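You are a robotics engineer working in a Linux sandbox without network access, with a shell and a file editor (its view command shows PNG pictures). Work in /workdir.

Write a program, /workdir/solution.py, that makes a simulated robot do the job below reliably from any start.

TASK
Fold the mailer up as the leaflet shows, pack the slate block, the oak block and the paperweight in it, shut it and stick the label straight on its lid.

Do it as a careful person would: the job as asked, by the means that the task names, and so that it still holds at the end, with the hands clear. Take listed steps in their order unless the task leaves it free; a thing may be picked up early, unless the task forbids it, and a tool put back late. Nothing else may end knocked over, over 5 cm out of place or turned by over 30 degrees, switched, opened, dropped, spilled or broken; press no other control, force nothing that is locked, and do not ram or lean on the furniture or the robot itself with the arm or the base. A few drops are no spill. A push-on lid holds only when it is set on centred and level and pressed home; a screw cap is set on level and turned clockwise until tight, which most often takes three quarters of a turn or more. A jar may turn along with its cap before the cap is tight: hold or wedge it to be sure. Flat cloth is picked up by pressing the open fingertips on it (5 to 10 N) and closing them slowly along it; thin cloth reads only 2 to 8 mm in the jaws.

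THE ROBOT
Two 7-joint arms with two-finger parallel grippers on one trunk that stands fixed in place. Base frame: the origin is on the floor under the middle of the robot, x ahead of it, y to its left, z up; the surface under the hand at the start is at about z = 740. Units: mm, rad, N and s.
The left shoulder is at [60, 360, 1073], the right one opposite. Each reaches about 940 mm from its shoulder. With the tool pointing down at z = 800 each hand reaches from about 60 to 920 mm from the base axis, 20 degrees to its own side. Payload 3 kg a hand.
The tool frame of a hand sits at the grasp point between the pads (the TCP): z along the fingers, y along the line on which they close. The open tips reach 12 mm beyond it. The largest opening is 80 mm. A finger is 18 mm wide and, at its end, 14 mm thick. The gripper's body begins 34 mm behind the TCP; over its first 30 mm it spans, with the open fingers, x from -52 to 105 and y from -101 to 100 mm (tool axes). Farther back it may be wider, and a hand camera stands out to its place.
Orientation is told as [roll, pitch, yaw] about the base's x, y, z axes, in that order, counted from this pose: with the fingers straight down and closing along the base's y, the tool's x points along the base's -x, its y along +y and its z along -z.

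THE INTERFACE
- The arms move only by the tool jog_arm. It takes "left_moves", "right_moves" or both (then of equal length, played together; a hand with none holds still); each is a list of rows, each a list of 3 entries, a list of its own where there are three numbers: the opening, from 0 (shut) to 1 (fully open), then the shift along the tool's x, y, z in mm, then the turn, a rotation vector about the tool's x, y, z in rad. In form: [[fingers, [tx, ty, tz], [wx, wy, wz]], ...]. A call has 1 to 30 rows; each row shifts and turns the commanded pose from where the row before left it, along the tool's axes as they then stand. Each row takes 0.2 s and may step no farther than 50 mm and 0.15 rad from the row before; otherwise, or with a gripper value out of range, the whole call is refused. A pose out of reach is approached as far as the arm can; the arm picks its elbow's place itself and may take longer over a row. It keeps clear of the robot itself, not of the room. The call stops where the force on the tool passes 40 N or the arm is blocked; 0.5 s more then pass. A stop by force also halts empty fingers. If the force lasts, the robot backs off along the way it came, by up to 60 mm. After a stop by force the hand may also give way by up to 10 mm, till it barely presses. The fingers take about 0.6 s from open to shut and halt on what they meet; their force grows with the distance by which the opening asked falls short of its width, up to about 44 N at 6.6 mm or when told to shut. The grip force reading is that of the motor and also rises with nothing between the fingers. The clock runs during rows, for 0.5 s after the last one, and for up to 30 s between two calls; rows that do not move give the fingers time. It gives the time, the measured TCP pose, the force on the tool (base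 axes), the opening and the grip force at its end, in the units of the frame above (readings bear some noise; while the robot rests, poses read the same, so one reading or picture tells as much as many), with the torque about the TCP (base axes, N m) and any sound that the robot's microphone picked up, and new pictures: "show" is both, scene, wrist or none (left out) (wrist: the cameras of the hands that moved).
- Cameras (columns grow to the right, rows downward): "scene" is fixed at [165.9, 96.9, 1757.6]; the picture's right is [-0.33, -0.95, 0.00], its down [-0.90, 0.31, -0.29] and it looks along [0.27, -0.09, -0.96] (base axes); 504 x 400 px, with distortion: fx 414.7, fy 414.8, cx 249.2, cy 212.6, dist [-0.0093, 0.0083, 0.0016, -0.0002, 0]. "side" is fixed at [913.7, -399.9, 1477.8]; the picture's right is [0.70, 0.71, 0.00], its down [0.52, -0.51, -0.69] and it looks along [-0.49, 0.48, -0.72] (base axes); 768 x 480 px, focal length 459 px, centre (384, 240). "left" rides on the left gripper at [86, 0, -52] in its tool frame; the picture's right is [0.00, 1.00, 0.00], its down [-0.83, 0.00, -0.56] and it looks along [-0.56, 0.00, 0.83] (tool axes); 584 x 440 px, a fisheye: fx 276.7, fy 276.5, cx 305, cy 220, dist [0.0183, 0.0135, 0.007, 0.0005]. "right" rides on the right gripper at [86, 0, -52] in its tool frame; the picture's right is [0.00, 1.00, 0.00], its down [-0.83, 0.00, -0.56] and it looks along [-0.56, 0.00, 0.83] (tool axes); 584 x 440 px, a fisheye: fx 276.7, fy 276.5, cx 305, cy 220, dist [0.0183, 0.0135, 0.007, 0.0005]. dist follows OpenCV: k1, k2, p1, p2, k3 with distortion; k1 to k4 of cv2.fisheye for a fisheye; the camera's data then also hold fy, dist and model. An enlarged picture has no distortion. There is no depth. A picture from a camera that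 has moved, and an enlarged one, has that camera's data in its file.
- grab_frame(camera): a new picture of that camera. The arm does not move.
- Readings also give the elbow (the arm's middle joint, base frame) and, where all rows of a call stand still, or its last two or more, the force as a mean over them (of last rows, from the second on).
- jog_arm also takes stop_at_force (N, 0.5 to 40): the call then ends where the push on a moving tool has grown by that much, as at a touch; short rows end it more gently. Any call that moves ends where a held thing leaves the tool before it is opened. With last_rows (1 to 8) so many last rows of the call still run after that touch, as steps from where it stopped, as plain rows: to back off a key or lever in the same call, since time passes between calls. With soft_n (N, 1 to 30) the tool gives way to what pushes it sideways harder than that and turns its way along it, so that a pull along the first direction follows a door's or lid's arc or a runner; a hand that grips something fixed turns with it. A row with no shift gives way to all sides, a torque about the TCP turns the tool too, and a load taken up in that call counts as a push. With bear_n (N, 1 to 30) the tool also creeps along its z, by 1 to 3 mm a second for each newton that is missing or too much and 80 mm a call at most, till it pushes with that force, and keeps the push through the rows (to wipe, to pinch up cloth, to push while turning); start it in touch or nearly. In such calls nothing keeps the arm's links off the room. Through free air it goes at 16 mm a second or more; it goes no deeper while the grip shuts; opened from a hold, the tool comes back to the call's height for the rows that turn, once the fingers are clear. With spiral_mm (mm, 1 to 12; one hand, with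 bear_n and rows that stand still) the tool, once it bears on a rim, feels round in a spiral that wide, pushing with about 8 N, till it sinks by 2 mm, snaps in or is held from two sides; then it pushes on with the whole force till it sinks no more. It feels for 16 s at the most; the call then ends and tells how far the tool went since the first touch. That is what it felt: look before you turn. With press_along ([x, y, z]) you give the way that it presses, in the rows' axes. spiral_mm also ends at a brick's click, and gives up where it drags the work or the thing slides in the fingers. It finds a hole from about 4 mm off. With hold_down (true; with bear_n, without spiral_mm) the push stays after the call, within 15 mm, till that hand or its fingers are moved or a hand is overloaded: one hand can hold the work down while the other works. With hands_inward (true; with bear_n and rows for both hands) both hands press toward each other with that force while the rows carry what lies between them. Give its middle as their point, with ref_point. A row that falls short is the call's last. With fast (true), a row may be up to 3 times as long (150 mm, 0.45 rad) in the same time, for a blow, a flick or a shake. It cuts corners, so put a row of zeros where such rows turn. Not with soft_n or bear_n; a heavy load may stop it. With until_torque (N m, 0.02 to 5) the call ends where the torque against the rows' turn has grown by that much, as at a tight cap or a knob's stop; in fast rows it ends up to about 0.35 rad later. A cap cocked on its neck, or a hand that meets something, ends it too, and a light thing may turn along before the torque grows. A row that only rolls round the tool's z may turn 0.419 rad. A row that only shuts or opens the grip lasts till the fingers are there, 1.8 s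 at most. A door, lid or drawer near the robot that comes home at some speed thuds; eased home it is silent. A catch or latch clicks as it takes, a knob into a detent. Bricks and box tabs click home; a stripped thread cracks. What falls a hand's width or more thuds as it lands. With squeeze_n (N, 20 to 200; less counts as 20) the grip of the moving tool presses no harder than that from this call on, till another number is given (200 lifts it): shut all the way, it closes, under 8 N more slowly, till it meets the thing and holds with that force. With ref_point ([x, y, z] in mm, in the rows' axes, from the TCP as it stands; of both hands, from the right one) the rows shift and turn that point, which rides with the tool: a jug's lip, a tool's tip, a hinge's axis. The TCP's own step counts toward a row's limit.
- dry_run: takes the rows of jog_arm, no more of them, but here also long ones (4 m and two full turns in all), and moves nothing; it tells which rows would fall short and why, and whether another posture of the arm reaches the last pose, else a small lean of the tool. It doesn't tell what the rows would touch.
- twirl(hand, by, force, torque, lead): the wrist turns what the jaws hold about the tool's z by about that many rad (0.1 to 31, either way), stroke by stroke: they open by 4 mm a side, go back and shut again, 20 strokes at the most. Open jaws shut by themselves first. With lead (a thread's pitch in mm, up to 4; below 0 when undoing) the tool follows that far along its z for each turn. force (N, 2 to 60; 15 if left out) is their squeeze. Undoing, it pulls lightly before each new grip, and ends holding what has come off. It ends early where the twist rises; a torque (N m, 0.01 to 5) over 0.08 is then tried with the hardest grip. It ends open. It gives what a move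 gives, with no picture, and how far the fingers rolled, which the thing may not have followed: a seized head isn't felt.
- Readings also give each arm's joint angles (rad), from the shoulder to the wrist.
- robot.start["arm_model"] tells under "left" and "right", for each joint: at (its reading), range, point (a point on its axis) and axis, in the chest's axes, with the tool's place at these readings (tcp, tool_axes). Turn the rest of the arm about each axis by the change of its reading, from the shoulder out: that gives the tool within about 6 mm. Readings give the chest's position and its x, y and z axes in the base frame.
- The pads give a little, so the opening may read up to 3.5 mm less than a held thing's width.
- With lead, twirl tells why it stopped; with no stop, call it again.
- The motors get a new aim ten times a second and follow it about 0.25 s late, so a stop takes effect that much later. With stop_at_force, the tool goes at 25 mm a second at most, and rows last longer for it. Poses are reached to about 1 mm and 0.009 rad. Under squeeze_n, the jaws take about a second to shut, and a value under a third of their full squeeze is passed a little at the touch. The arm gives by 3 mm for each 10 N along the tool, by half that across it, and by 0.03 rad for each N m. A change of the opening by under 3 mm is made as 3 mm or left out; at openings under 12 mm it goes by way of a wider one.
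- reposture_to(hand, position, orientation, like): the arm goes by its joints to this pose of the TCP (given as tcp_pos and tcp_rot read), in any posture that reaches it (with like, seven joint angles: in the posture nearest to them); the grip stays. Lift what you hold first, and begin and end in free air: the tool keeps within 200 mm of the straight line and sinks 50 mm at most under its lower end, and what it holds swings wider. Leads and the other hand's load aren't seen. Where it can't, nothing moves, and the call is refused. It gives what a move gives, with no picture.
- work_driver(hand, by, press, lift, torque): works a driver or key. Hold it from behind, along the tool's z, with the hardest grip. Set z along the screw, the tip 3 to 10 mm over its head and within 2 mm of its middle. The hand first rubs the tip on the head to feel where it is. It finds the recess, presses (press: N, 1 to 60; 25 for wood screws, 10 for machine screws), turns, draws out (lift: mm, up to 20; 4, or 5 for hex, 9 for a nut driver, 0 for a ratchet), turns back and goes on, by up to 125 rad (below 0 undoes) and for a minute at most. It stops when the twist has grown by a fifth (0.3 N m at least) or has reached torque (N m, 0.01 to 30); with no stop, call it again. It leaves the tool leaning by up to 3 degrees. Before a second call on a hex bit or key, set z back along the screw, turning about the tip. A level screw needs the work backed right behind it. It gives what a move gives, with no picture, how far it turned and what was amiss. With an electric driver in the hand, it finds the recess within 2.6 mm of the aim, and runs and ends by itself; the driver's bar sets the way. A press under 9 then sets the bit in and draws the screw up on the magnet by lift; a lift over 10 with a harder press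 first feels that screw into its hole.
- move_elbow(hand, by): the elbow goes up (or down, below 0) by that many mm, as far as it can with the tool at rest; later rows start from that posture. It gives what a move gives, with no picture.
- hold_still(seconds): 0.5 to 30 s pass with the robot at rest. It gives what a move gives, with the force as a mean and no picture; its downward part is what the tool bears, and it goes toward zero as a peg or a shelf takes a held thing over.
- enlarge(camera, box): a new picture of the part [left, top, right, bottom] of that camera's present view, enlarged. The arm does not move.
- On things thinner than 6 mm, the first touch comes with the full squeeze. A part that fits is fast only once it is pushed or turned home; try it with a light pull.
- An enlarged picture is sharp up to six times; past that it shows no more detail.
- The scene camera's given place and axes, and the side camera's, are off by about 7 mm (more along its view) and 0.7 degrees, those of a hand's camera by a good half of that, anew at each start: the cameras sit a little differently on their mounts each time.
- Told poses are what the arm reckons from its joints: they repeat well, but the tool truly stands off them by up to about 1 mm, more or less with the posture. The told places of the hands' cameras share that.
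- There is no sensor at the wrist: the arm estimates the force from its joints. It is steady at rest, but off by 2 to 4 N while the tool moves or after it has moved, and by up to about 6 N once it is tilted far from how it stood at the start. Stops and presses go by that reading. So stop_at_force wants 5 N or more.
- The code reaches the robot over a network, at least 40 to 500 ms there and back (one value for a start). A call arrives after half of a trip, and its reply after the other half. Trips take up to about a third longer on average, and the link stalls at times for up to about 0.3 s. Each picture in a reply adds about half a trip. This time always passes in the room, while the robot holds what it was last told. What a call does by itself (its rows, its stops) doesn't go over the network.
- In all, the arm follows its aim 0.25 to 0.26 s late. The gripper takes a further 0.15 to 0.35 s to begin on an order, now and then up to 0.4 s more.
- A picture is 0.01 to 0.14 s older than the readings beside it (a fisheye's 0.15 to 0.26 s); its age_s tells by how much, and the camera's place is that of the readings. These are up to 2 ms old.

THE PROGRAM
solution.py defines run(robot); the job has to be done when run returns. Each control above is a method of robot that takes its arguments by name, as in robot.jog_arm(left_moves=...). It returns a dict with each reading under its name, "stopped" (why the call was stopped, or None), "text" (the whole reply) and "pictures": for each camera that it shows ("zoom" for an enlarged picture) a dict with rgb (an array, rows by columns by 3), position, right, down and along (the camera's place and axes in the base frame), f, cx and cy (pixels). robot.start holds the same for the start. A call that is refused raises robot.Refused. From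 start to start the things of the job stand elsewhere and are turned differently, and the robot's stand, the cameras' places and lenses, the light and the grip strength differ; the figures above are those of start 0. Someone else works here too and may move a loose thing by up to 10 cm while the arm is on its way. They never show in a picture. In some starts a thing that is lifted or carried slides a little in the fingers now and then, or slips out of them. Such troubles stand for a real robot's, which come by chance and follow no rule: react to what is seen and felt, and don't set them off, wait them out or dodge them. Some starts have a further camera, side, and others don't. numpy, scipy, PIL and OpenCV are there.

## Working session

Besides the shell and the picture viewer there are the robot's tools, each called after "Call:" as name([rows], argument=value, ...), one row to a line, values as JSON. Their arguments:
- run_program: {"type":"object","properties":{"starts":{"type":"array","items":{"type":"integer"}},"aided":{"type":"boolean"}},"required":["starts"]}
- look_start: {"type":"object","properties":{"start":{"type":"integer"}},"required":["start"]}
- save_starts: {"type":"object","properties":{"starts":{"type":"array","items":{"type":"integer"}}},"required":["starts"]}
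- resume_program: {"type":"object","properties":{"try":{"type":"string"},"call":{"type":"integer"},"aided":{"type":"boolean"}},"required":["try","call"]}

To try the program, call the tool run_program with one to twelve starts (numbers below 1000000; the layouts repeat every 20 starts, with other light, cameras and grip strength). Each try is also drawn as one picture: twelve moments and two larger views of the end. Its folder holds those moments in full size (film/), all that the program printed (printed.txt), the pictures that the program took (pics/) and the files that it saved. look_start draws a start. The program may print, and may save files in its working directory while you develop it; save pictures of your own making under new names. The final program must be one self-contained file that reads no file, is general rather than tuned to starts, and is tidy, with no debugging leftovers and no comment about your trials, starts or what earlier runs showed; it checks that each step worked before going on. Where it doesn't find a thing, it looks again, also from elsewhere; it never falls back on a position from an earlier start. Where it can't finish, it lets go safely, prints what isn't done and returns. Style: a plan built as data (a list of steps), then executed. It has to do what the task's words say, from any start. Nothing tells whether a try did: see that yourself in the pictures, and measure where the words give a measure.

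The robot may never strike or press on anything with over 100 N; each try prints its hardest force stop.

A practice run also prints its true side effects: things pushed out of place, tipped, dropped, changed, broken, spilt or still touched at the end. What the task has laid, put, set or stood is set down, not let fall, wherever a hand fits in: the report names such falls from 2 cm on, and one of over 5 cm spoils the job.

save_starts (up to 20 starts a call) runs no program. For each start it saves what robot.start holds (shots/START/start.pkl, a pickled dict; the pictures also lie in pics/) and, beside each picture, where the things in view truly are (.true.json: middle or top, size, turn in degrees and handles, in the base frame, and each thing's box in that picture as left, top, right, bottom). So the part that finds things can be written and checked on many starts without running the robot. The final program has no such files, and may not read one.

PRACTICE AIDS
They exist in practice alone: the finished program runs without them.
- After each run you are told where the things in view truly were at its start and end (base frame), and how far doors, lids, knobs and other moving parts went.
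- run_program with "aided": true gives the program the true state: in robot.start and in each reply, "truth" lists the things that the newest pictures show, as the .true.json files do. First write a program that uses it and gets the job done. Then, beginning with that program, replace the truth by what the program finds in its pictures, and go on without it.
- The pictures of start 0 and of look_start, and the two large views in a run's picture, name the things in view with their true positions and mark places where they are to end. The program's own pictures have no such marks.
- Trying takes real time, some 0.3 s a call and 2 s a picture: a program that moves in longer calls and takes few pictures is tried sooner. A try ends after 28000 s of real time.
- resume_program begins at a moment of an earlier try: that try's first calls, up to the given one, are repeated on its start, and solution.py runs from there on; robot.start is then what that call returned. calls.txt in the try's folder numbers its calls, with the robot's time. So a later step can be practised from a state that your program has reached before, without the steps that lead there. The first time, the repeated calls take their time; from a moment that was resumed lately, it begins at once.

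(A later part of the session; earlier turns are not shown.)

```bash
cd /workdir; cat src/45_pack.py src/50_plan.py
```

```text
# ================================================================ plans for the blocks and the label

CARRY = 60., 140., HIGH     # heights for carrying a block, the lowest that is clear being the best
OVER_WALLS, ON_RIMS = 104., 35.5    # heights of the hand when a block in it clears the walls, and when its palm lies on them

# The hand is too wide to let a block go nearer than 28 mm to a side wall, so the second one pushes the first aside.
# name: (how far the fingertips reach down its sides, where along the floor it goes down and then where it is left)
PACKING = {'slate block': (11, [-39]), 'oak block': (6, [18, -12]), 'paperweight': (12, [36])}


def gripped_size(name, camera):
    """The block's extent along the jaws' pads and between them."""
    return BLOCKS[name][:2] if camera % 180 == 0 else BLOCKS[name][1::-1]


def block_grasp(world, name, camera, depth):
    """The jaws astride the block, opened as far as its neighbours allow."""
    place, R = world.blocks[name], attitude(camera)
    others = [block_box(*other) for other in world.blocks.items() if other[0] != name]
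    for opening in np.minimum(gripped_size(name, camera)[1] + vec(24, 18, 12, 8), FULL):
        fingers = place.points([R @ (x, y * (opening / 2 + 14), -8) for x in (-9, 0, 9) for y in (-1, 1)])
        if clearance(as_balls(fingers), others) > 4:
            break
    return vec(0, 0, BLOCKS[name][2] + 12 - depth), R, opening


def carrying(place, name, camera):
    return Aloof(place, [(x, y, 6, 14) for x, y in rectangle(*np.subtract(gripped_size(name, camera), 24))])


def at_height(pose, z, opening=None):
    return vec(*pose[0][:2], z), pose[1], pose[2] if opening is None else opening


def set_block_down(hand, grasp, height):
    held = opened(grasp, 0)
    return [move(hand, [at_height(held, height), shifted(held, z=25)], 25), move(hand, shifted(held, z=9), 8), Touch(hand, held),
            move(hand, shifted(held, z=.5), 2), move(hand, shifted(grasp, z=.5), 2), move(hand, shifted(grasp, z=40), 15)]


def take_block(world, name, hand, camera, height, depth=13):
    place, grasp, width = world.blocks[name], block_grasp(world, name, camera, depth), gripped_size(name, camera)[1]
    return [carrying(place, name, camera), Reach(hand, at_height(grasp, 140), HIGH), Call(lambda job: job.glance_at_block(hand, name)),
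            move(hand, at_height(grasp, 45), 30), move(hand, grasp, 4), *grip(hand, grasp, width - 4, width + 2),
            PutBack(hand, [Within(place), *set_block_down(hand, grasp, height)]), move(hand, at_height(grasp, height, 0), 20)]


def park_block(world, name, hand, camera, height, spot):
    return [*take_block(world, name, hand, camera, height), carrying(spot, name, camera),
            *set_block_down(hand, block_grasp(world, name, camera, 13), height)]


def pack_block(world, name, hand, camera, height):
    """Brings a block in from the front and lowers it as far as the hand goes in."""
    def over(x, z, opening=0, y=-6):
        return vec(x, y, z), attitude(-90), opening

    def is_on_rims(job):
        if not -3 < job.offset[hand][2] < 5:
            raise Setback(f'the {name} did not go in')

    (depth, stops), place, parted = PACKING[name], world.blocks[name], BLOCKS[name][1] + 5
    (x, y, _), high = world.mailer.local(place.origin), max(height, OVER_WALLS)
    nearing = [over(x, height, y=min(y, -60)), over(np.clip(x, -200, 200), high, y=np.clip(y, -140, -60))]
    entering = [over(stops[0], high, y=-60), over(stops[0], OVER_WALLS)]
    putting_back = [move(hand, (nearing + entering)[::-1], 20), Within(place), *set_block_down(hand, block_grasp(world, name, camera, depth), height)]
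    return [*take_block(world, name, hand, camera, height, depth), carrying(world.mailer, name, camera), move(hand, nearing, 25),
            Within(world.mailer), PutBack(hand, putting_back), move(hand, entering, 25),
            move(hand, over(stops[0], ON_RIMS + 8), 5, stop_at_force=8), Touch(hand, over(stops[0], ON_RIMS)), Call(is_on_rims),
            move(hand, [over(x, ON_RIMS + 1.5) for x in stops], 4), move(hand, over(stops[-1], ON_RIMS + 1.5, parted), 4),
            move(hand, over(stops[-1], 110, parted), 15)]


LABEL_PADS = rot(X, 45) @ attitude(0)


def peel_label(hand, R, steep):
    """The lower pad bends the label's free end up along its arc, so that the jaws can shut on it clear of the feeder."""
    def pad(y, z, opening=30 + 1.7 * steep):
        lower = rot(X, -steep) @ LABEL_PADS @ vec(0, finger_towards(LABEL_PADS, -Z) * opening / 2, -3)
        return vec(0, y - LABEL_LENGTH / 2, FEEDER_TOP + z) - lower, rot(X, -steep) @ R, opening

    arc = [pad(*at) for at in np.linspace((1.5, 9, 30 + 1.7 * steep), (6 + .3 * steep, 18 + .25 * steep, 30), 6)]
    return [Reach(hand, pad(.5 * steep - 40, 70), 200), Call(lambda job: job.glance_at_label(hand)), move(hand, pad(-22, 30), 20),
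            move(hand, [pad(-22, -5), pad(0, -5)], 8), move(hand, [pad(0, 2), *arc], 2), *grip(hand, arc[-1], 0, 1.5),
            move(hand, pad(40, 85, 0), 4), move(hand, pad(1.5 * steep, 150, 0), 15), Call(lambda job: job.check_feeder(hand))]


def lay_label(hand, R, presser, x, bearing):
    """Lowers the label far end first, pins that end and lets the near end go."""
    def held(slope, length, opening=0):
        along = vec(0, -np.cos(np.radians(slope)), np.sin(np.radians(slope)))
        return vec(x, 42, 69.5) + length * along + 3 * LABEL_PADS[:, 2], R, opening

    pin, parted = tip_at(vec(x, 26, 69), -Z, attitude(bearing, 45, bearing), 16), shifted(held(18, 82, 16), 0, 5.6, 5.6)
    return [Reach(hand, shifted(held(49, 85), z=30), 200),
            move(hand, [held(*at) for at in ((49, 85), (44, 85), (35, 84.5), (25, 83), (18, 82))], 4),
            Reach(presser, backed(pin, 40), 200), move(presser, shifted(pin, z=8), 8), *bear_down(presser, pin, 10),
            note(peeled=None), move(hand, parted, 4), move(hand, shifted(parted, y=-32), 2), move(hand, backed(shifted(parted, y=-36), 90), 15),
            let_up(presser, pin), move(presser, backed(pin, 120), 25)]


def stick_label(world, side, worker, holder, skew, slew, steep):
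    """`skew` turns the pinning hand aside, `slew` and `steep` the carrying one, for the sake of their arms."""
    worker, side, slew = grasp = world.peeled or (worker, side, slew)
    R, holder = LABEL_PADS @ rot(Y, slew), HANDS[worker == 'left']
    peel = [] if world.peeled else [Aloof(world.feeder.seen_from(side), ()), *peel_label(worker, R, steep), note(peeled=grasp)]
    return [*peel, Within(world.mailer.seen_from(side)),
            *lay_label(worker, R, holder, 15 * side, 90 + skew * side * (1 if holder == 'left' else -1))]


def press_label(world, hand, bearing):
    dabs = [tip_at(vec(0, y, 68 + .03 * y), -Z, attitude(bearing, 10, bearing), 16) for y in (17, 1, -15, -31, 33)]
    return [Within(world.label), Reach(hand, shifted(dabs[0], z=25), HIGH),
            *[step for dab in dabs for step in (move(hand, shifted(dab, z=7), 8), *bear_down(hand, dab, 9), move(hand, shifted(dab, z=7), 5))]]


REST = {'left': (vec(430, 320, 320), attitude(150), FULL), 'right': (vec(430, -290, 320), attitude(215), FULL)}


# ================================================================ the job, as a list of tasks

Task = namedtuple('Task', 'name done build ways result')    # build(world, **way) gives its steps
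Stage = namedtuple('Stage', 'site tasks')                   # done in one place, best near `site`: x, and y from the bench
Plan = namedtuple('Plan', 'name way margin steps postures reach outcome')


def fold(name, done, build, ways, result):
    def in_place(world, side, **way):
        return [Within(world.mailer.seen_from(side)), *build(mirrored_angles(world.angles, side), **way)]
    return Task(name, done, in_place, ways, lambda world: world.folded(result))


def past(least, *panels):
    return lambda world: all(world.angles[panel] >= least for panel in panels)


def at_end(*ends):
    """The hand on the side of that end works there, and the other one holds."""
    return [dict(side=end, holder=HANDS[end < 0], worker=HANDS[end > 0]) for end in ends]


def any_way(**choices):
    return [dict(side=side, holder=holder, worker=worker, **dict(zip(choices, values)))
            for values in product(*choices.values()) for side in (1, -1) for holder, worker in (HANDS, HANDS[::-1])]


def grasps(*cameras):
    return [dict(hand=hand, camera=camera, height=height) for height in CARRY for hand in HANDS[::-1] for camera in cameras]


def side_wall(name, end):
    ears, outer = [('front ear', end), ('back ear', end)], ('outer', end)
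    roll = fold(f'roll the {name} side in', lambda world: world.locked(end), roll_side, at_end(end), {})
    return [fold(f'fold the {name} ears in', lambda world: past(68, *ears)(world) or past(22, outer)(world), fold_ears, at_end(end),
                 dict.fromkeys(ears, 87)),
            fold(f'raise the {name} side', past(22, outer), raise_side, at_end(end), {outer: 38}),
            roll._replace(result=lambda world: world.with_latched(end))]


def packing(name):
    def without(world):
        return replace(world, blocks={other: place for other, place in world.blocks.items() if other != name})
    return Task(f'pack the {name}', lambda world: name not in world.blocks, partial(pack_block, name=name), grasps(0, 180), without)


WINGS = ('wing', 1), ('wing', -1)

JOB = [
    Stage(None, [
        fold('loosen the front wall', past(7, 'front'), loosen_front, any_way(turn=(0, 25, -25)), {'front': 14}),
        fold('raise the front wall', past(68, 'front'), raise_front, any_way(turn=(0, 25), skew=(1, -1)), {'front': 82})]),
    Stage((460, 350), [
        fold('raise the back wall', past(55, 'back'), raise_back, at_end(1, -1), {'back': 78})]),
    Stage((475, 425), side_wall('right', 1)),
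    Stage((490, 385), side_wall('left', -1)),
    Stage((490, 385), [
        *map(packing, BLOCKS),
        fold('crease the tuck', past(25, 'tuck'), crease_tuck,
             [dict(side=1, holder='right', worker='left'), dict(side=-1, holder='left', worker='right')], {'tuck': 42}),
        fold('crease the lid', past(17, 'lid'), crease_lid,
             [dict(side=1, worker='left'), dict(side=-1, worker='right')], {'lid': 35, 'tuck': 36}),
        fold('crease the left wing', past(20, WINGS[1]), crease_wing, at_end(-1), {WINGS[1]: 34, 'lid': 28}),
        fold('crease the right wing', past(20, WINGS[0]), crease_wing, at_end(1), {WINGS[0]: 34, 'lid': 26}),
        fold('put the wings in', past(75, *WINGS), put_wings_in, at_end(1), {**dict.fromkeys(WINGS, 88), 'lid': 39, 'tuck': 40}),
        fold('shut the lid', past(85, 'lid'), shut_lid, at_end(-1, 1), {'lid': 91, 'tuck': 90}),
        Task('lay the label on', lambda world: world.label, stick_label,
             any_way(steep=(0, 18), slew=(0, 22, -22, 45, -45), skew=(25, 45, 0)), lambda world: replace(world, label=world.mailer, peeled=None)),
        Task('press the label down', lambda world: world.label and world.pressed, press_label,
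             [dict(hand=hand, bearing=bearing) for bearing in (-90, -65, -115, 90, 65, 115) for hand in HANDS],
             lambda world: replace(world, pressed=True))]),
]


# ================================================================ choosing where and how to do a task

def lookout(hand, target, roll=0):
    """A pose, clear of the work, from which the hand's camera sees the target."""
    position = REST[hand][0]
    away = position[:2] - (target.x, target.y)
    bearing = np.degrees(np.arctan2(away[1], away[0]))
    slant = np.degrees(np.arctan2(np.linalg.norm(away) + 86, position[2] + 30))
    return position, attitude(bearing + roll, max(0, slant - 27), bearing), FULL


MARGINS, COSTS = (-60, 4, 16), (332, 12, 0)     # what it counts against a site that a task there has so small a margin (mm)


def shortfall(plans):
    return sum(np.interp(plan.margin, MARGINS, COSTS) for plan in plans)


class Planner:
    GOOD = 20.      # a margin, in mm, that leaves nothing to be wished

    def __init__(self, arms, linkages):
        self.arms, self.linkages = arms, linkages
        self.accepted = {}          # for each run of tasks, by its last, the shortfall at the best site that was found
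        self.chosen = {}            # for each task, its site and how many tasks are to be done there
        self.known = {}             # for each task, the best way last found and its margin
        self.refusals = Counter()   # for each task, how often it has ruled out a site
        self.regrasped = Counter()  # for each block, how often it was set down anew for a better grasp
        self.failures = []          # task, way and where the mailer stood

    def distrust(self, plan, world):
        self.failures.append((plan.name, plan.way, world.mailer))
        self.chosen.clear()

    def rehearse(self, world, task, way, at_least):
        outcome = task.result(world)
        steps = task.build(world, **way)
        used = {step.hand for step in steps if isinstance(step, Reach)}
        steps += [Expect(outcome), Within(BASE), *[Reach(hand, lookout(hand, outcome.mailer), HIGH) for hand in HANDS if hand in used]]
        failed = sum((name, tried) == (task.name, str(way)) and site.distance(world.mailer) < 40 for name, tried, site in self.failures)
        rehearsal, fixtures, doubt = Rehearsal(steps, self.arms.aim), world.fixtures(), 10 * failed + way.get('height', 0) / 40
        (reach, aloof), cloud = rehearsal.hand_balls(), cKDTree(world.mailer.points(mailer_points(world.angles)))
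        margin, postures = min(clearance(reach, fixtures) + 8, self.GOOD + 5), None
        if aloof.any():
            margin = min(margin, cloud_clearance(reach[aloof], cloud) + 6)
        if margin - doubt > at_least:
            arm_margin, postures = rehearsal.choose(self.linkages, self.arms.joints(), fixtures, cloud, at_least + doubt)
            margin = min(margin, arm_margin)
        return Plan(task.name, str(way), margin - doubt, steps, postures, reach, outcome)

    def best_way(self, world, task, at_least=-60.):
        """The first way of doing a task that keeps a good margin, or else the best one; None if none is above `at_least`.
        The way that was best before is tried first, and is kept if what limits it has not changed."""
        best, (known_way, known_margin) = None, self.known.get(task.name, (None, np.inf))
        for way in sorted(task.ways, key=lambda way: str(way) != known_way):
            plan = self.rehearse(world, task, way, at_least)
            if plan.postures and plan.margin > at_least:
                best, at_least = plan, plan.margin + 1
                self.known[task.name] = plan.way, plan.margin
            if plan.way == known_way and abs(plan.margin - known_margin) < .1 or best and best.margin > self.GOOD + 3:
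                break
        return best

    def all_in_turn(self, world, tasks, allowed):
        """Plans for these tasks, or None if their shortfall is more than is allowed. Those that were tight before are tried first."""
        worlds, plans = [world], {}
        for task in tasks:
            worlds.append(task.result(worlds[-1]))
        for task, before in sorted(zip(tasks, worlds), key=lambda pair: -self.refusals[pair[0].name]):
            at_least = np.interp(allowed - shortfall(plans.values()), COSTS[::-1], MARGINS[::-1])
            plan = plans[task.name] = self.best_way(before, task, at_least)
            if not plan:
                self.refusals[task.name] += 1
                return None
        return [plans[task.name] for task in tasks]

    @staticmethod
    def free_room(world, places):
        """The least room round the mailer in these places, where its floor has to be on the table."""
        points, floor = mailer_points(world.angles), np.c_[rectangle(186, 103), np.zeros(4)]
        outline = np.vstack([place.points(points) for place in places])
        nearest = min(place.points(floor)[:, 0].min() for place in places)
        return min(clearance(as_balls(outline), world.fixtures()), nearest - world.edge)

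    def sites(self, world, stage):
        """Places with room for the mailer: close together near the stage's site, and sparser further off."""
        x, y = max(stage.site[0], world.edge + 75), world.bench + stage.site[1]
        offsets = sorted(product(range(-120, 151, 30), range(-180, 91, 30), range(-24, 25, 12)),
                         key=lambda offset: np.linalg.norm(np.multiply(offset, (1, 1.2, 5))))
        sites = [Place(x + dx, y + dy, turn - 90) for dx, dy, turn in offsets]
        sites = [site for site in sites if self.free_room(world, [site]) > 15]
        return (sites[:30] + sites[30::3])[:100]

    def route(self, world, goal):
        """Places through which the mailer can be drawn to the goal."""
        def through(*places):
            legs = zip(places, places[1:])
            return [a.towards(b, share) for a, b in legs
                    for share in np.linspace(0, 1, 2 + int(max(a.distance(b) / 25, abs(a.turn_to(b)) / 7)))[1:]]

        start = world.mailer
        needed = min(15, self.free_room(world, [start]) - 1)
        ways = [through(start, goal)]
        if self.free_room(world, ways[0]) < needed:
            middle = start.towards(goal, .5)
            ways += [through(start, Place(middle.x + dx, middle.y + dy, start.towards(goal, share).yaw), goal)
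                     for dx, dy, share in product(range(-100, 101, 50), range(-100, 101, 50), (0, .5, 1))]
        return max(ways, key=lambda way: min(self.free_room(world, way), needed) - .1 * len(way))

    def best_site(self, world, stage, tasks):
        """Where these tasks can best be done in turn, and their least margin there."""
        site, plans = world.mailer, self.all_in_turn(world, tasks, COSTS[0])
        least = shortfall(plans) + max(0, -self.free_room(world, [site])) if plans else COSTS[0]
        if least > self.accepted.get(tasks[-1].name, 0) + 10:
            least -= 8
            for tried, other in enumerate(self.sites(world, stage)):
                if least <= .4 * tried:
                    break
                there = self.all_in_turn(replace(world, mailer=other), tasks, least)
                if there:
                    site, plans, least = other, there, shortfall(there)
            self.accepted[tasks[-1].name] = least
        return site, min(plan.margin for plan in plans) if plans else MARGINS[0]

    def choose_site(self, world, stage, tasks):
        """Where the mailer is to stand for the first of these tasks and, if one place serves them all, for the others; and their plans there."""
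        def is_movable(state):
            return stage.site and state.angles['lid'] < 15

        name = tasks[0].name
        if is_movable(world) and name not in self.chosen:
            site, margin = self.best_site(world, stage, tasks)
            if margin < MARGINS[1] and len(tasks) > 1 and is_movable(tasks[0].result(world)):
                tasks = tasks[:1]
                site = self.best_site(world, stage, tasks)[0]
            self.chosen[name] = site, len(tasks)
        site, count = self.chosen[name] if is_movable(world) else (world.mailer, 1)
        if site.distance(world.mailer) < 8 and abs(site.turn_to(world.mailer)) < 4:
            site = world.mailer
        there = replace(world, mailer=site)
        return site, self.all_in_turn(there, tasks[:count], COSTS[0]) or self.all_in_turn(there, tasks[:1], COSTS[0])

    @staticmethod
    def room_for(world, places, plans):
        """Balls that cover the room which the mailer and the hands need close above the table."""
        points = mailer_points(world.angles)
        balls = np.vstack([np.empty((0, 4))] + [as_balls(place.points(points)) for place in places]
                          + [plan.reach for plan in plans if len(plan.outcome.blocks) == len(world.blocks)])
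        return balls[balls[:, 2] - balls[:, 3] < TABLE + 35]

    def parking(self, world, name, needed, wanted):
        """A plan that takes a block out of the room that is needed next and, if it can, of that wanted later."""
        def stretch(points, shoulder):
            return np.maximum(0, abs(np.linalg.norm(points[..., :2] - shoulder, axis=-1) - 560) - 180)

        others, here = [block_box(*other) for other in world.blocks.items() if other[0] != name], world.blocks[name].origin
        spots = level_grid(np.arange(world.edge + 55, world.leaflet.x, 25), world.bench + np.arange(60, TABLE_WIDTH, 25), 10).reshape(-1, 3)
        balls = np.c_[spots, np.full(len(spots), 40)][:, None]
        spots, balls = (values[(gap(balls, needed) > 15) & (clearance(balls, others) > 0)] for values in (spots, balls))
        merits = (np.clip(gap(balls, wanted), -10, 25) + 3 * np.minimum(clearance(balls, others), 25)
                  + 1.5 * np.minimum(clearance(balls, world.fixtures()), 85) - .1 * np.linalg.norm(spots - here, axis=1)
                  + .3 * np.minimum(np.linalg.norm(spots - world.mailer.origin, axis=1), 330)
                  - .6 * np.minimum(*[stretch(spots, shoulder) + stretch(here, shoulder) for shoulder in ((60, -360), (60, 360))]))
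        best = None
        for tried in range(min(16, len(spots))):
            point = spots[merits.argmax()]
            merits -= np.interp(np.linalg.norm(spots - point, axis=1), [0, 10, 100], [999, 30, 0])
            for camera, spot in product((0, 90), turned_about(point, (0, 90))):
                task = Task(f'move the {name} aside', None, partial(park_block, name=name, spot=spot), grasps(camera, camera + 180),
                            lambda before: replace(before, blocks={**before.blocks, name: spot}))
                best = self.best_way(world, task, best.margin + 2 if best else -20) or best
                if best and best.margin >= self.GOOD - 5 - tried:
                    return best
        return best

    def regrasping(self, world):
        """A plan that sets a block down anew if, where it lies, it is hard to take the way it is packed."""
        room = self.room_for(world, [world.mailer], [])
        for name in world.blocks:
            taking = self.best_way(world, Task(f'take the {name}', None, partial(take_block, name=name), grasps(0, 180), replace))
            margin = taking.margin if taking else MARGINS[0]
            plan = margin < 3 and self.regrasped[name] < 3 and self.parking(world, name, room, room)
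            if plan and plan.margin > margin + 8:
                self.regrasped[name] += 1
                return plan
        return None

    def next_plan(self, world, stage):
        """What to do next for this stage: clear a block away, slide the mailer, or its next task."""
        tasks = [task for task in stage.tasks if not task.done(world)]
        regrasping = stage is JOB[-1] and self.regrasping(world)
        if regrasping:
            return regrasping
        site, plans = self.choose_site(world, stage, tasks)
        way = [world.mailer]
        if plans and site is not world.mailer:
            way += self.route(world, site)
            ways = [dict(side=side, holder=holder) for side, holder in ((1, 'left'), (-1, 'right'), (1, 'right'), (-1, 'left'))]
            plans.insert(0, self.best_way(world, Task('slide the mailer', None, partial(slide, way=way[1:]), ways,
                                                      lambda before: replace(before, mailer=site))))
        if not plans or not plans[0]:
            return None
        needed = self.room_for(world, way if len(way) > 1 else [], plans if len(way) > 1 or not stage.site else plans[:1])
        for name, place in world.blocks.items():
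            if len(needed) and clearance(needed, [block_box(name, place)]) < (8 if len(way) == 1 else 14):
                parking = self.parking(world, name, needed, np.vstack([needed, self.room_for(world, way[-1:], plans)]))
                if parking:
                    return parking
        return plans[0]
```

```bash
cd /workdir; cat src/60_job.py; cat tmp/dev4.py; cat tmp/mk.py; cat dev.sh final.sh; cat tmp/lg.sh
```

```text
# ================================================================ carrying plans out

class Job:
    ATTEMPTS = 7

    def __init__(self, robot):
        self.arms = Arms(robot)
        self.linkages = {hand: Linkage(robot.start, hand) for hand in HANDS}
        self.planner, self.eyes = Planner(self.arms, self.linkages), Eyes(self.arms, self.linkages)
        self.world, self.frame, self.posture, self.put_backs = None, BASE, None, {}
        self.offset, self.tare = ({hand: np.zeros(3) for hand in HANDS} for _ in range(2))

    def undone(self):
        return [(stage, task) for stage in JOB for task in stage.tasks if not self.world or not task.done(self.world)]

    def work(self):
        """Looks, does the first task that is not yet done, and looks again, till none is left."""
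        self.world, attempts, fewest = self.eyes.survey(self), Counter(), np.inf
        while self.undone():
            before, (stage, task), fewest = self.world, self.undone()[0], min(fewest, len(self.undone()))
            plan = self.planner.next_plan(before, stage)
            if not plan or plan.margin < -30:
                raise Setback(f'found no safe way to {task.name}')
            attempts[fewest, task.name, plan.name] += 1
            if attempts[fewest, task.name, plan.name] > self.ATTEMPTS:
                raise Setback(f'could not {plan.name}')
            try:
                self.execute(plan.steps, plan.postures)
            except Setback as setback:
                if self.world is not plan.outcome and not isinstance(setback, Mishap):
                    self.planner.distrust(plan, before)
                self.let_go()
            self.go_to_lookouts(self.world)
            self.world = self.eyes.look(self, self.world, before if self.world is plan.outcome else plan.outcome)

    def execute(self, steps, postures=None):
        self.put_backs = {}
        for index, step in enumerate(steps):
            self.posture = postures.get(index) if postures else None
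            getattr(self, type(step).__name__.lower())(*step)

    def let_go(self):
        """Draws the empty hands back, sets down what the others hold, and draws them back too."""
        def withdraw(hand):
            clear = self.arms.aim[hand]
            if not (self.world and self.world.carries_label(hand)):
                clear = opened(clear, max(clear[2], min(self.arms.width(hand) + 8, FULL)))
            for pose, speed in ((clear, 5), (backed(clear, 60), 10), (raised_to(backed(clear, 60), HIGH), 25)):
                self.arms.go({hand: [pose]}, speed)

        put_backs = self.put_backs
        for hand in sorted(HANDS, key=self.arms.holds):
            for attempt in range(4):
                with suppress(Setback):
                    if hand in put_backs and self.arms.holds(hand) and attempt < 2:
                        (self.frame, steps), self.offset[hand] = put_backs[hand], np.zeros(3)
                        self.execute(steps)
                    if self.arms.aim[hand][0][2] < TABLE + HIGH - 1:
                        withdraw(hand)
                    break

    def go_to_lookouts(self, world, roll=0):
        """A hand that cannot get to its lookout stays where it is."""
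        for hand in HANDS:
            pose, (position, axes, _) = lookout(hand, world.mailer, roll), self.arms.aim[hand]
            if np.linalg.norm(position - BASE.points(pose[0])) > 20 or abs(axes - pose[1]).max() > .3:
                steps = [Within(BASE), Reach(hand, opened(pose, 0) if world.carries_label(hand) else pose, HIGH)]
                postures = Rehearsal(steps, self.arms.aim).choose(self.linkages, self.arms.joints(), world.fixtures(), cKDTree([Z]))[1]
                with suppress(Setback):
                    self.execute(steps if postures else [], postures)

    # ------------------------------------------------------------ one method for each kind of step

    def within(self, place):
        self.frame = place

    def aloof(self, place, _load):
        self.frame = place

    def reach(self, hand, pose, height):
        goal, now = self.frame.pose(pose), self.arms.aim[hand]
        self.offset[hand] = np.zeros(3)
        if now[0][2] < TABLE + height - 1:
            self.arms.go({hand: [raised_to(now, height)]})
        start = raised_to(now, height), self.arms.joints()[hand]
        stops = [(self.linkages[hand].tool_pose(posture), posture) for posture in self.linkages[hand].stations(start[1], self.posture)]
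        for before, stop in zip([start, *stops], [*stops, (raised_to(goal, height), self.posture)]):
            try:
                self.arms.swing(hand, *stop)
            except Setback:
                self.arms.swing(hand, *before)
                raise
        if goal[0][2] < TABLE + height - 1 or abs(goal[2] - now[2]) > 1:
            easing = [shifted(goal, z=z) for z in (60, 35, 15, 0) if z == 0 or goal[0][2] + z < TABLE + height]
            self.arms.go({hand: [raised_to(goal, height), *easing]})

    def move(self, paths, speed, options=()):
        return self.arms.go({hand: [self.frame.pose(shifted(pose, *self.offset[hand])) for pose in path]
                             for hand, path in paths.items()}, speed, **dict(options))

    def touch(self, hand, pose):
        self.tare[hand] = self.push(hand)
        if not self.move({hand: [shifted(pose, z=-8)]}, 2.5, {'stop_at_force': 5}):
            raise Setback(f'the {hand} hand felt nothing under it')
        self.offset[hand][2] = self.frame.local(self.arms.pose(hand)[0])[2] - pose[0][2]

    def press(self, hand, force):
        for _ in range(4):
            lack = force - (self.push(hand) - self.tare[hand])
            if abs(lack).max() > 2.5:
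                step = self.frame.axes @ np.clip(lack / (5, 5, 3), -5, 5)
                self.arms.go({hand: [shifted(self.arms.aim[hand], *step)]}, 2)

    def wait(self, seconds):
        self.arms.call('hold_still', seconds=seconds)

    def call(self, function):
        function(self)

    def putback(self, hand, steps):
        self.put_backs[hand] = self.frame, steps

    def expect(self, world):
        self.world = world

    # ------------------------------------------------------------ for the steps that sense

    def push(self, hand):
        return self.arms.push(hand) @ self.frame.axes

    def glance_at_block(self, hand, name):
        """Looks at the block from just above it, and aims at where it is now."""
        seen = self.eyes.block_under(hand, name, self.frame)
        self.world = replace(self.world, blocks={**self.world.blocks, name: seen or NOWHERE})
        if not seen or seen.distance(self.frame) > 12 or abs(self.frame.turn_to(seen)) > 12:
            raise Mishap(f'the {name} is not where it was')
        self.frame = seen

    def glance_at_label(self, hand):
        seen = self.eyes.label_under(hand, self.frame)
        if not seen or seen.distance(self.frame) > 20 or abs(self.frame.turn_to(seen)) > 10:
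            self.world = replace(self.world, feeder=NOWHERE)
            raise Mishap('the label is not where it was')
        self.frame = seen.seen_from(self.frame.side)

    def check_feeder(self, hand):
        if self.eyes.label_under(hand, self.frame):
            raise Setback('the label stayed on the feeder')


def run(robot):
    job = Job(robot)
    try:
        job.work()
    except Setback as setback:
        job.let_go()
        print(f'Stopped: {setback}. Not done:', ', '.join(task.name for _, task in job.undone()))


# ---------------------------------------------------------------- development harness (logging only; the truth is never used to act)
np.set_printoptions(precision=1, suppress=True, linewidth=200)
import time, pickle
def things(r):
    t = r.get('truth') or []
    if isinstance(t, dict): t = t['things']
    return {x['name']: x for x in t}
def place_of(t): return Place(*t['centre'][:2], t['yaw'])
SHORT = {'left':'l','right':'r','front':'F','back':'B','wall':'','ear':'e','outer':'O','inner':'I','top':'T','lid':'L','wing':'w','tuck':'K','flap':'','mailer':''}
KEY = {'F': 'front', 'B': 'back', 'L': 'lid', 'K': 'tuck'}
for c, s in (('r', 1), ('l', -1)):
    KEY.update({c + 'Fe': ('front ear', s), c + 'Be': ('back ear', s), c + 'O': ('outer', s), c + 'T': ('rim', s), c + 'I': ('inner', s), c + 'Lw': ('wing', s)})
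YEK = {v: k for k, v in KEY.items()}
def short(r): return {''.join(SHORT.get(w, w) for w in n.split()): x['now'] for n, x in things(r).items() if 'now' in x and n.startswith('mailer')}
def brief(a): return ' '.join(f'{YEK[k]}={v:.0f}' for k, v in a.items() if k in YEK and abs(v) > 2.5 and not (abs(v - 90) < 4 and isinstance(k, tuple) and k[0] != 'wing' and a.get(('inner', k[1]), 0) > 80 and k[0] != 'inner'))
def pl(p): return f'({p.x:.0f},{p.y:.0f},{wrapped(p.yaw):.0f})' if p else None
LOG = open('log.txt', 'w')
def log(*a): print(*a, file=LOG, flush=True)
LOUD = [False]
def say(*a):
    log(*a)
    if LOUD[0]: print(*a)
_call = Arms.call
CALLS, LINK, THINGS, STEP, JOBS, RECORDS = [0], {}, {}, [''], [], []
def call(self, name, **kw):
    before = self.joints(); poses = {h: self.pose(h) for h in HANDS}; CALLS[0] += 1; began = time.time()
    try: _call(self, name, **kw)
    except Setback as e: log(f'  {CALLS[0]} {STEP[0]} REFUSED {e}'); raise
    THINGS.update(things(self.last))
    if name == 'grab_frame': return
    for h in HANDS:
        q = np.array(kw['like']) if kw.get('hand') == h and 'like' in kw else None
        if kw.get(h + '_moves') and not self.last['stopped']:
            (p, R), q = poses[h], before[h]
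            for o, d, w in kw[h + '_moves']:
                p = p + R @ d; R = R @ Rotation.from_rotvec(w).as_matrix(); q = LINK[h].follow(q[None], p, R)[0][0]
        if q is not None and abs(q - self.joints()[h]).max() > .3:
            log(f"   DEVIATES {CALLS[0]} {name} {h} from {before[h].round(2).tolist()} model {q.round(2).tolist()} real {self.joints()[h].round(2).tolist()}")
    notes = [l for l in self.last['text'].split('\n') if not l.startswith(('t:', 'left_', 'right_', 'chest', 'stopped in', 'left joints', 'right joints', 'truth', 'picture', 'stops so far')) and l.strip()]
    m = things(self.last).get('mailer'); w = JOBS[0].world; ref = place_of(THINGS['mailer']) if 'mailer' in THINGS else w.mailer if w else BASE
    log(f"  {CALLS[0]} {STEP[0]} {name[:4]} t={self.last['t']:.0f} " + (f"SLOW{time.time() - began:.0f} " if time.time() - began > 8 else '') + (f"[{brief({KEY[k]: v for k, v in short(self.last).items()})}] m{np.round(m['centre']).astype(int).tolist()},{m['yaw']:.0f},{m['tilt']} " if m else '')
        + ' '.join(f"{h[0]}{np.round(self.push(h)).astype(int).tolist()}w{self.width(h):.0f}" + (f"@{ref.local(self.pose(h)[0]).round(1).tolist()}" if kw.get(h + '_moves') else '') for h in HANDS).replace(', ', ',') + (' NOTE ' + ' / '.join(notes)[:200] if notes else ''))
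Arms.call = call
def execute(self, steps, postures=None):
    self.put_backs = {}
    for index, step in enumerate(steps):
        self.posture = postures.get(index) if postures else None; STEP[0] = f'{index}{type(step).__name__[0]}'
        try: getattr(self, type(step).__name__.lower())(*step)
        except Setback as e:
            say(f'   SETBACK call {CALLS[0]} step {STEP[0]}: {str(e)[:150]}'); raise
Job.execute = execute
_rehearse, _next = Planner.rehearse, Planner.next_plan
WAYS = {}
def rehearse(self, world, task, way, at_least):
    plan = _rehearse(self, world, task, way, at_least); WAYS[id(plan.steps)] = ','.join(str(v)[:1] if isinstance(v, str) else str(v) for v in way.values()); WAYS['n'] = WAYS.get('n', 0) + 1; return plan
def next_plan(self, world, stage):
    pickle.dump(dict(world=plain(world), errors=JOBS[0].eyes.errors), open(f'w{CALLS[0]}.pkl', 'wb'))
    t = time.process_time(); WAYS.clear(); plan = _next(self, world, stage)
    if plan:
        to = pl(plan.outcome.mailer) if plan.name.startswith('slide') else [pl(p) for n, p in plan.outcome.blocks.items() if n in plan.name] if 'aside' in plan.name else ''
        err = ''
        if 'mailer' in THINGS:
            T = place_of(THINGS['mailer']); d = T.local(world.mailer.origin)[:2]
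            if np.hypot(*d) > 2 or abs(T.turn_to(world.mailer)) > 1.2: err = f' ERR{d.round(1).tolist()},{T.turn_to(world.mailer):.1f}'
        say(f"{CALLS[0]} t={self.arms.last['t']:.0f} {pl(world.mailer)}{err} [{brief(world.angles)}] > {plan.name} {to} {WAYS[id(plan.steps)]} m={plan.margin:.0f} ({WAYS['n']}r {time.process_time() - t:.0f}s)")
        if plan.margin < 14:
            class J: arms, linkages = self.arms, self.linkages
            for line in explain(J, plan.steps, plan.postures, world.fixtures(), cKDTree(world.mailer.points(mailer_points(world.angles)))): log('      ', line)
            log('       hands vs boxes', [round(float(clearance(plan.reach, [b]))) for b in world.fixtures()])
    return plan
Planner.rehearse, Planner.next_plan = rehearse, next_plan
def plain(w):
    def p(v): return ('place', v.x, v.y, v.yaw, v is NOWHERE) if isinstance(v, Place) else {k: p(x) for k, x in v.items()} if isinstance(v, dict) else v
    return {k: p(v) for k, v in vars(w).items()}
def unplain(d):
    def p(v): return (NOWHERE if v[4] else Place(*v[1:4])) if isinstance(v, tuple) and v[:1] == ('place',) else {k: p(x) for k, x in v.items()} if isinstance(v, dict) else v
    w = World(**p(d)); w.leaflet = Place(w.leaflet.x, w.leaflet.y, w.leaflet.yaw, lean=LEAFLET_LEAN); return w
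_views, _interpret, _look = Eyes.views, interpret, Eyes.look
def views(self, cameras=CAMERAS):
    pics = {}
    out = []
    for c in cameras:
        out += _views(self, [c]); p = dict(self.arms.last['pictures'][c]); p.pop('rgb', None); p['call'] = CALLS[0]; pics[c] = p
    RECORDS.append(dict(tag='views', pics=pics, joints=self.arms.joints(), widths={h: self.arms.width(h) for h in HANDS}, things=dict(THINGS), errors=dict(self.errors), step=STEP[0], frame=(JOBS[0].frame.x, JOBS[0].frame.y, JOBS[0].frame.yaw)))
    pickle.dump(RECORDS, open('looks.pkl', 'wb'))
    return out
def interpret(views, likely, other, strict):
    RECORDS[-1].update(likely=plain(likely), other=plain(other), count=len(views)); pickle.dump(RECORDS, open('looks.pkl', 'wb'))
    try: w = _interpret(views, likely, other, strict)
    except Setback as e: say(f'   SETBACK look {len(RECORDS) - 1}: {e}'); raise
    log(f'   look {len(RECORDS) - 1}', {n[0]: pl(p) for n, p in w.blocks.items()}, 'feeder', pl(w.feeder), f'filled {w.filled:.0f}', 'label', pl(w.label), {n[0]: pl(place_of(THINGS[n])) for n in (*BLOCKS, 'label') if n in THINGS} or '')
    return w
Eyes.views = views
def noted(name):
    f = getattr(Eyes, name)
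    def g(self, *a):
        seen = f(self, *a); n = a[1] if len(a) > 2 else 'label'
        log(f'   {name} {len(RECORDS) - 1}', pl(a[-1]), '->', pl(seen), pl(place_of(THINGS[n])) if n in THINGS else ''); return seen
    setattr(Eyes, name, g)
noted('block_under'); noted('label_under')
_init = Job.__init__
def init(self, robot):
    if 'arm_model' not in robot.start: robot.start['arm_model'] = pickle.loads(MODEL)
    _init(self, robot); LINK.update(self.linkages); THINGS.update(things(robot.start)); JOBS[:] = [self]
Job.__init__ = init
"""python3 tmp/mk.py RUN CALL [snippet]: dev build whose restore(robot) gives a Job with the world saved at that call"""
import sys,os,glob
run,call=sys.argv[1:3]
d=glob.glob(f'/workdir/runs/{run}*')[0]
s=f"\nSAVED = pickle.loads({open(f'{d}/w{call}.pkl','rb').read()!r})\n"+f'''
def restore(robot):
    job = Job(robot); LOUD[0] = True; CALLS[0] = {call}
    job.world = unplain(SAVED['world']); job.eyes.errors.update(SAVED['errors']); job.eyes.survey = lambda j: j.world
    return job
def do(job, steps, after=None):
    t = Task('t', None, lambda world: steps, [{{}}], replace); p = _rehearse(job.planner, job.world, t, {{}}, -300); say('margin', p.margin)
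    for i, step in enumerate(steps):
        job.posture = p.postures.get(i); STEP[0] = f'{{i}}{{type(step).__name__[0]}}'
        getattr(job, type(step).__name__.lower())(*step)
        if after: after(i, step)
def run(robot):
    job = restore(robot)
    if 'STOP' in globals():
        undone = job.undone
        job.undone = lambda: [u for u in undone()] if any(t.name == STOP for _, t in undone()) else []
    try: job.work()
    except Setback as e: say('STOPPED', e)
'''
s+=''.join(open(f).read() if os.path.exists(f) else f+'\n' for f in sys.argv[3:])
open('/workdir/tmp/_snip.py','w').write(s); os.system('/workdir/dev.sh tmp/_snip.py')
#!/bin/bash
cd /workdir; cat src/[1-6]*.py tmp/dev4.py tmp/model.py "$@" > solution.py
#!/bin/bash
cd /workdir; cat src/[1-6]*.py > solution.py
#!/bin/bash
# lg.sh run [from to [width]]
f=$(ls -d /workdir/runs/$1*/log.txt | head -1)
if [ -z "$2" ]; then grep -E ' > |SETBACK|DEVI|^END|^STOPPED' $f | sed 's/stopped in row//; s/the force on the tool passed its limit/FORCE/; s/(the readings.*//' | cut -c1-170
else awk -v a=$2 -v b=$3 '$1+0>=a && $1+0<=b && /^  [0-9]/' $f | sed 's/ jog_//; s/the force on the tool passed its limit/FORCE/; s/(the readings.*//' | cut -c1-${4:-170}; fi
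```

```bash
cd /workdir; tmp/lg.sh 090_start125 254 290 200; echo; tmp/lg.sh 090_start125 | tail -22
```

```text
  255 1R repo t=502 [] m[444, 85, 741],-90,0 l[2,-2,-2]w80 r[0,-2,0]w80
  256 1R repo t=503 [B=66] m[444, 85, 741],-90,0 l[0,-2,-1]w80 r[0,-2,1]w80
  257 1R repo t=505 [B=66 rBe=86] m[444, 85, 741],-90,0 l[1,-3,1]w80 r[0,-1,1]w80
  258 1R t=507 [B=66 rBe=86 F=82] m[444, 85, 741],-90,0 l[0,-1,-2]w70@[-44.4,143.8,230.9] r[0,-1,1]w80
  259 2M t=508 [B=66 rBe=86 F=82] m[444, 85, 741],-90,0 l[1,-3,-1]w70@[-44.2,137.0,191.4] r[0,-1,1]w80
  260 3M t=510 [K=13 L=4 B=66 rBe=86 F=82] m[449, 85, 746],-90,5 l[0,-2,-2]w2@[-44.6,131.9,191.8] r[0,-1,1]w80
  261 5M t=512 [B=86 F=82 rBe=86] m[440, 85, 742],-90,0 l[0,0,-4]w2@[-44.8,61.2,208.9] r[0,-1,2]w80
  262 6R repo t=514 [B=86 F=82 rBe=86] m[440, 85, 742],-90,0 l[0,-1,-4]w2 r[0,-2,1]w80
  263 6R repo t=516 [B=86 F=82 rBe=86] m[440, 85, 742],-90,0 l[0,-1,-4]w2 r[0,-2,0]w80
  264 6R t=519 [rO=36 rFe=94 B=86 rBe=86] m[439, 85, 742],-90,0 l[-1,-1,-2]w2 r[2,-1,0]w52@[263.4,-17.7,61.1]
  265 7M t=524 [rI=13 rT=34 rFe=94 rO=90 rBe=90 F=82] m[439, 86, 742],-90,0 l[-1,-3,-2]w2 r[0,0,0]w52@[95.0,-17.9,110.0]
  266 8M t=527 [rI=40 rFe=93 rT=86 rO=90 rBe=90 F=82 B=86] m[439, 85, 741],-90,0 l[0,0,-4]w2 r[1,-2,-3]w52@[73.9,-17.4,53.3]
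  267 9M t=529 [rFe=91 rI=75 rO=90 rT=89 rBe=89 F=83] m[440, 85, 742],-90,0 l[1,-2,-1]w2 r[1,-3,1]w21@[84.6,-18.9,41.2]
  268 10C t=531 [rI=110 rT=71 F=83] m[440, 85, 742],-90,0 l[0,-2,-1]w2 r[2,-1,-7]w9@[90.1,-18.1,42.1]
  269 10C t=533 [rI=109 rT=70 F=83] m[441, 85, 742],-90,0 l[0,-2,0]w2 r[3,1,-13]w12@[89.5,-19.3,38.0]
  270 10C t=534 [rI=109 rT=71 F=83] m[441, 85, 742],-90,0 l[2,-1,-2]w2 r[0,-2,1]w9@[90.6,-19.2,37.8]
  271 10C t=535 [rI=109 rT=71 F=83] m[441, 85, 742],-90,0 l[1,-1,-2]w10@[-44.8,59.4,209.1] r[0,-2,1]w9
  272 10C t=537 [rI=109 rT=71 F=83 B=86] m[441, 85, 742],-90,0 l[0,0,-2]w10@[-45.1,60.6,269.3] r[0,-2,1]w9
  273 10C t=538 [rI=109 rT=71 F=83 B=86] m[441, 85, 742],-90,0 l[0,0,-2]w10@[-44.9,61.1,300.1] r[0,-2,1]w9
  274 10C t=539 [rI=109 rT=70 F=83 B=86] m[441, 85, 741],-90,0 l[0,-1,-2]w10 r[0,-2,0]w17@[90.5,-19.2,38.0]
  275 10C t=541 [rT=70 rI=109 F=83 B=86] m[441, 85, 741],-90,0 l[0,-1,-2]w10 r[1,-1,0]w17@[90.2,-19.7,98.1]
  276 10C t=544 [rT=70 rI=109 B=86] m[441, 85, 741],-90,0 l[0,-1,-3]w10 r[0,-3,1]w17@[91.0,-18.5,300.5]
  277 1R repo t=545 [rT=70 rI=109 F=83] m[441, 85, 741],-90,0 l[1,-1,-2]w10 r[1,-1,0]w17
  278 1R repo t=547 [rT=70 rI=109 F=83] m[441, 85, 741],-90,0 l[0,-2,-1]w10 r[1,-2,0]w17
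  279 1R repo t=548 [rT=70 rI=109 F=83] m[441, 85, 741],-90,0 l[0,0,-2]w10 r[1,-2,1]w17
  280 1R t=550 [rT=70 rI=109 F=83] m[441, 85, 741],-90,0 l[0,0,-2]w80@[-234.8,-11.1,320.5] r[1,-2,1]w17
  281 1R repo t=553 [rT=70 rI=109] m[441, 85, 741],-90,0 l[0,-2,-1]w80 r[-1,-2,1]w17
  282 1R repo t=555 [] m[441, 85, 741],-90,0 l[1,-2,0]w80 r[1,-4,-1]w17
  283 1R t=557 [] m[441, 85, 741],-90,0 l[1,-2,0]w80 r[1,-4,-1]w80@[374.9,-10.7,320.4]
  287 1R repo t=562 [] m[441, 85, 741],-90,0 l[1,-2,1]w80 r[1,-3,-2]w80
  288 1R repo t=563 [B=86] m[441, 85, 741],-90,0 l[1,-2,-1]w80 r[1,-4,0]w80
  289 1R repo t=565 [B=86 rT=70 F=83 rBe=90] m[441, 85, 741],-90,0 l[-1,-2,-2]w80 r[2,-3,0]w80
  290 1R t=567 [B=86 rT=70 F=83 rI=109] m[441, 85, 741],-90,0 l[-1,0,0]w70@[-43.7,72.7,249.1] r[2,-2,0]w80

144 t=292 (536,167,-99) [F=82 B=79 L=4] > move the paperweight aside ['(755,-200,0)'] r,0,60.0 m=24 (5r 2s)
166 t=327 (536,167,-99) [F=82 B=79 L=4] > slide the mailer (505,85,-90) 1,l m=25 (4r 1s)
180 t=350 (507,85,-90) [F=82 B=78] > fold the right ears in  1,l,r m=22 (3r 1s)
218 t=425 (507,85,-90) [F=82 B=65 rFe=87 rBe=87] > slide the mailer (445,85,-90) 1,l m=25 (19r 9s)
232 t=455 (444,85,-90) [F=82 B=65 rFe=87 rBe=87] > raise the right side  1,l,r m=12 (2r 1s)
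254 t=497 (444,85,-90) [F=82 B=66 rFe=87 rBe=87 rO=38] > roll the right side in  1,l,r m=25 (2r 1s)
   SETBACK call 270 step 10C:  1 (right hand): FORCE at 40 N 
286 t=557 (438,84,-90) ERR[0.9, -3.3],-0.2 [F=82 B=83 L=4 rFe=87 rBe=87 rO=90 rI=60] > roll the right side in  1,l,r m=15 (2r 1s)
   SETBACK call 298 step 8M:  9 (right hand): FORCE at 48 N 
314 t=608 (433,85,-90) [F=82 B=80 rFe=87 rBe=87 rO=90 rI=49] > roll the right side in  1,l,r m=5 (2r 1s)
   SETBACK call 326 step 8M:  9 (right hand): FORCE at 52 N 
342 t=660 (429,85,-90) [F=82 B=81 rFe=87 rBe=87 rO=90 rI=49] > slide the mailer (475,115,-90) -1,l m=25 (7r 4s)
359 t=691 (474,115,-90) [F=82 B=79 rFe=87 rBe=87 rO=90 rI=49] > roll the right side in  1,l,r m=25 (1r 0s)
   SETBACK call 371 step 8M:  9 (right hand): FORCE at 49 N 
393 t=748 (475,114,-89) [F=82 B=81 rFe=87 rBe=87 rO=90 rI=48] > roll the right side in  1,l,r m=15 (2r 1s)
   SETBACK call 404 step 8M:  9 (right hand): FORCE at 48 N 
426 t=803 (471,115,-89) [F=82 B=81 rFe=87 rBe=87 rO=90 rI=47] > slide the mailer (505,85,-90) -1,l m=25 (11r 4s)
443 t=833 (505,84,-89) [F=82 B=80 rFe=87 rBe=87 rO=90 rI=47] > roll the right side in  1,l,r m=25 (1r 0s)
   SETBACK call 453 step 8M:  9 (right hand): FORCE at 54 N 
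473 t=884 (505,83,-89) [F=82 B=81 rFe=87 rBe=87 rO=90 rI=50] > roll the right side in  1,l,r m=15 (2r 1s)
   SETBACK call 483 step 8M:  9 (right hand): FORCE at 48 N 
503 t=935 (505,83,-88) [F=82 B=81 rFe=87 rBe=87 rO=90 rI=49] > roll the right side in  1,l,r m=5 (10r 4s)
```

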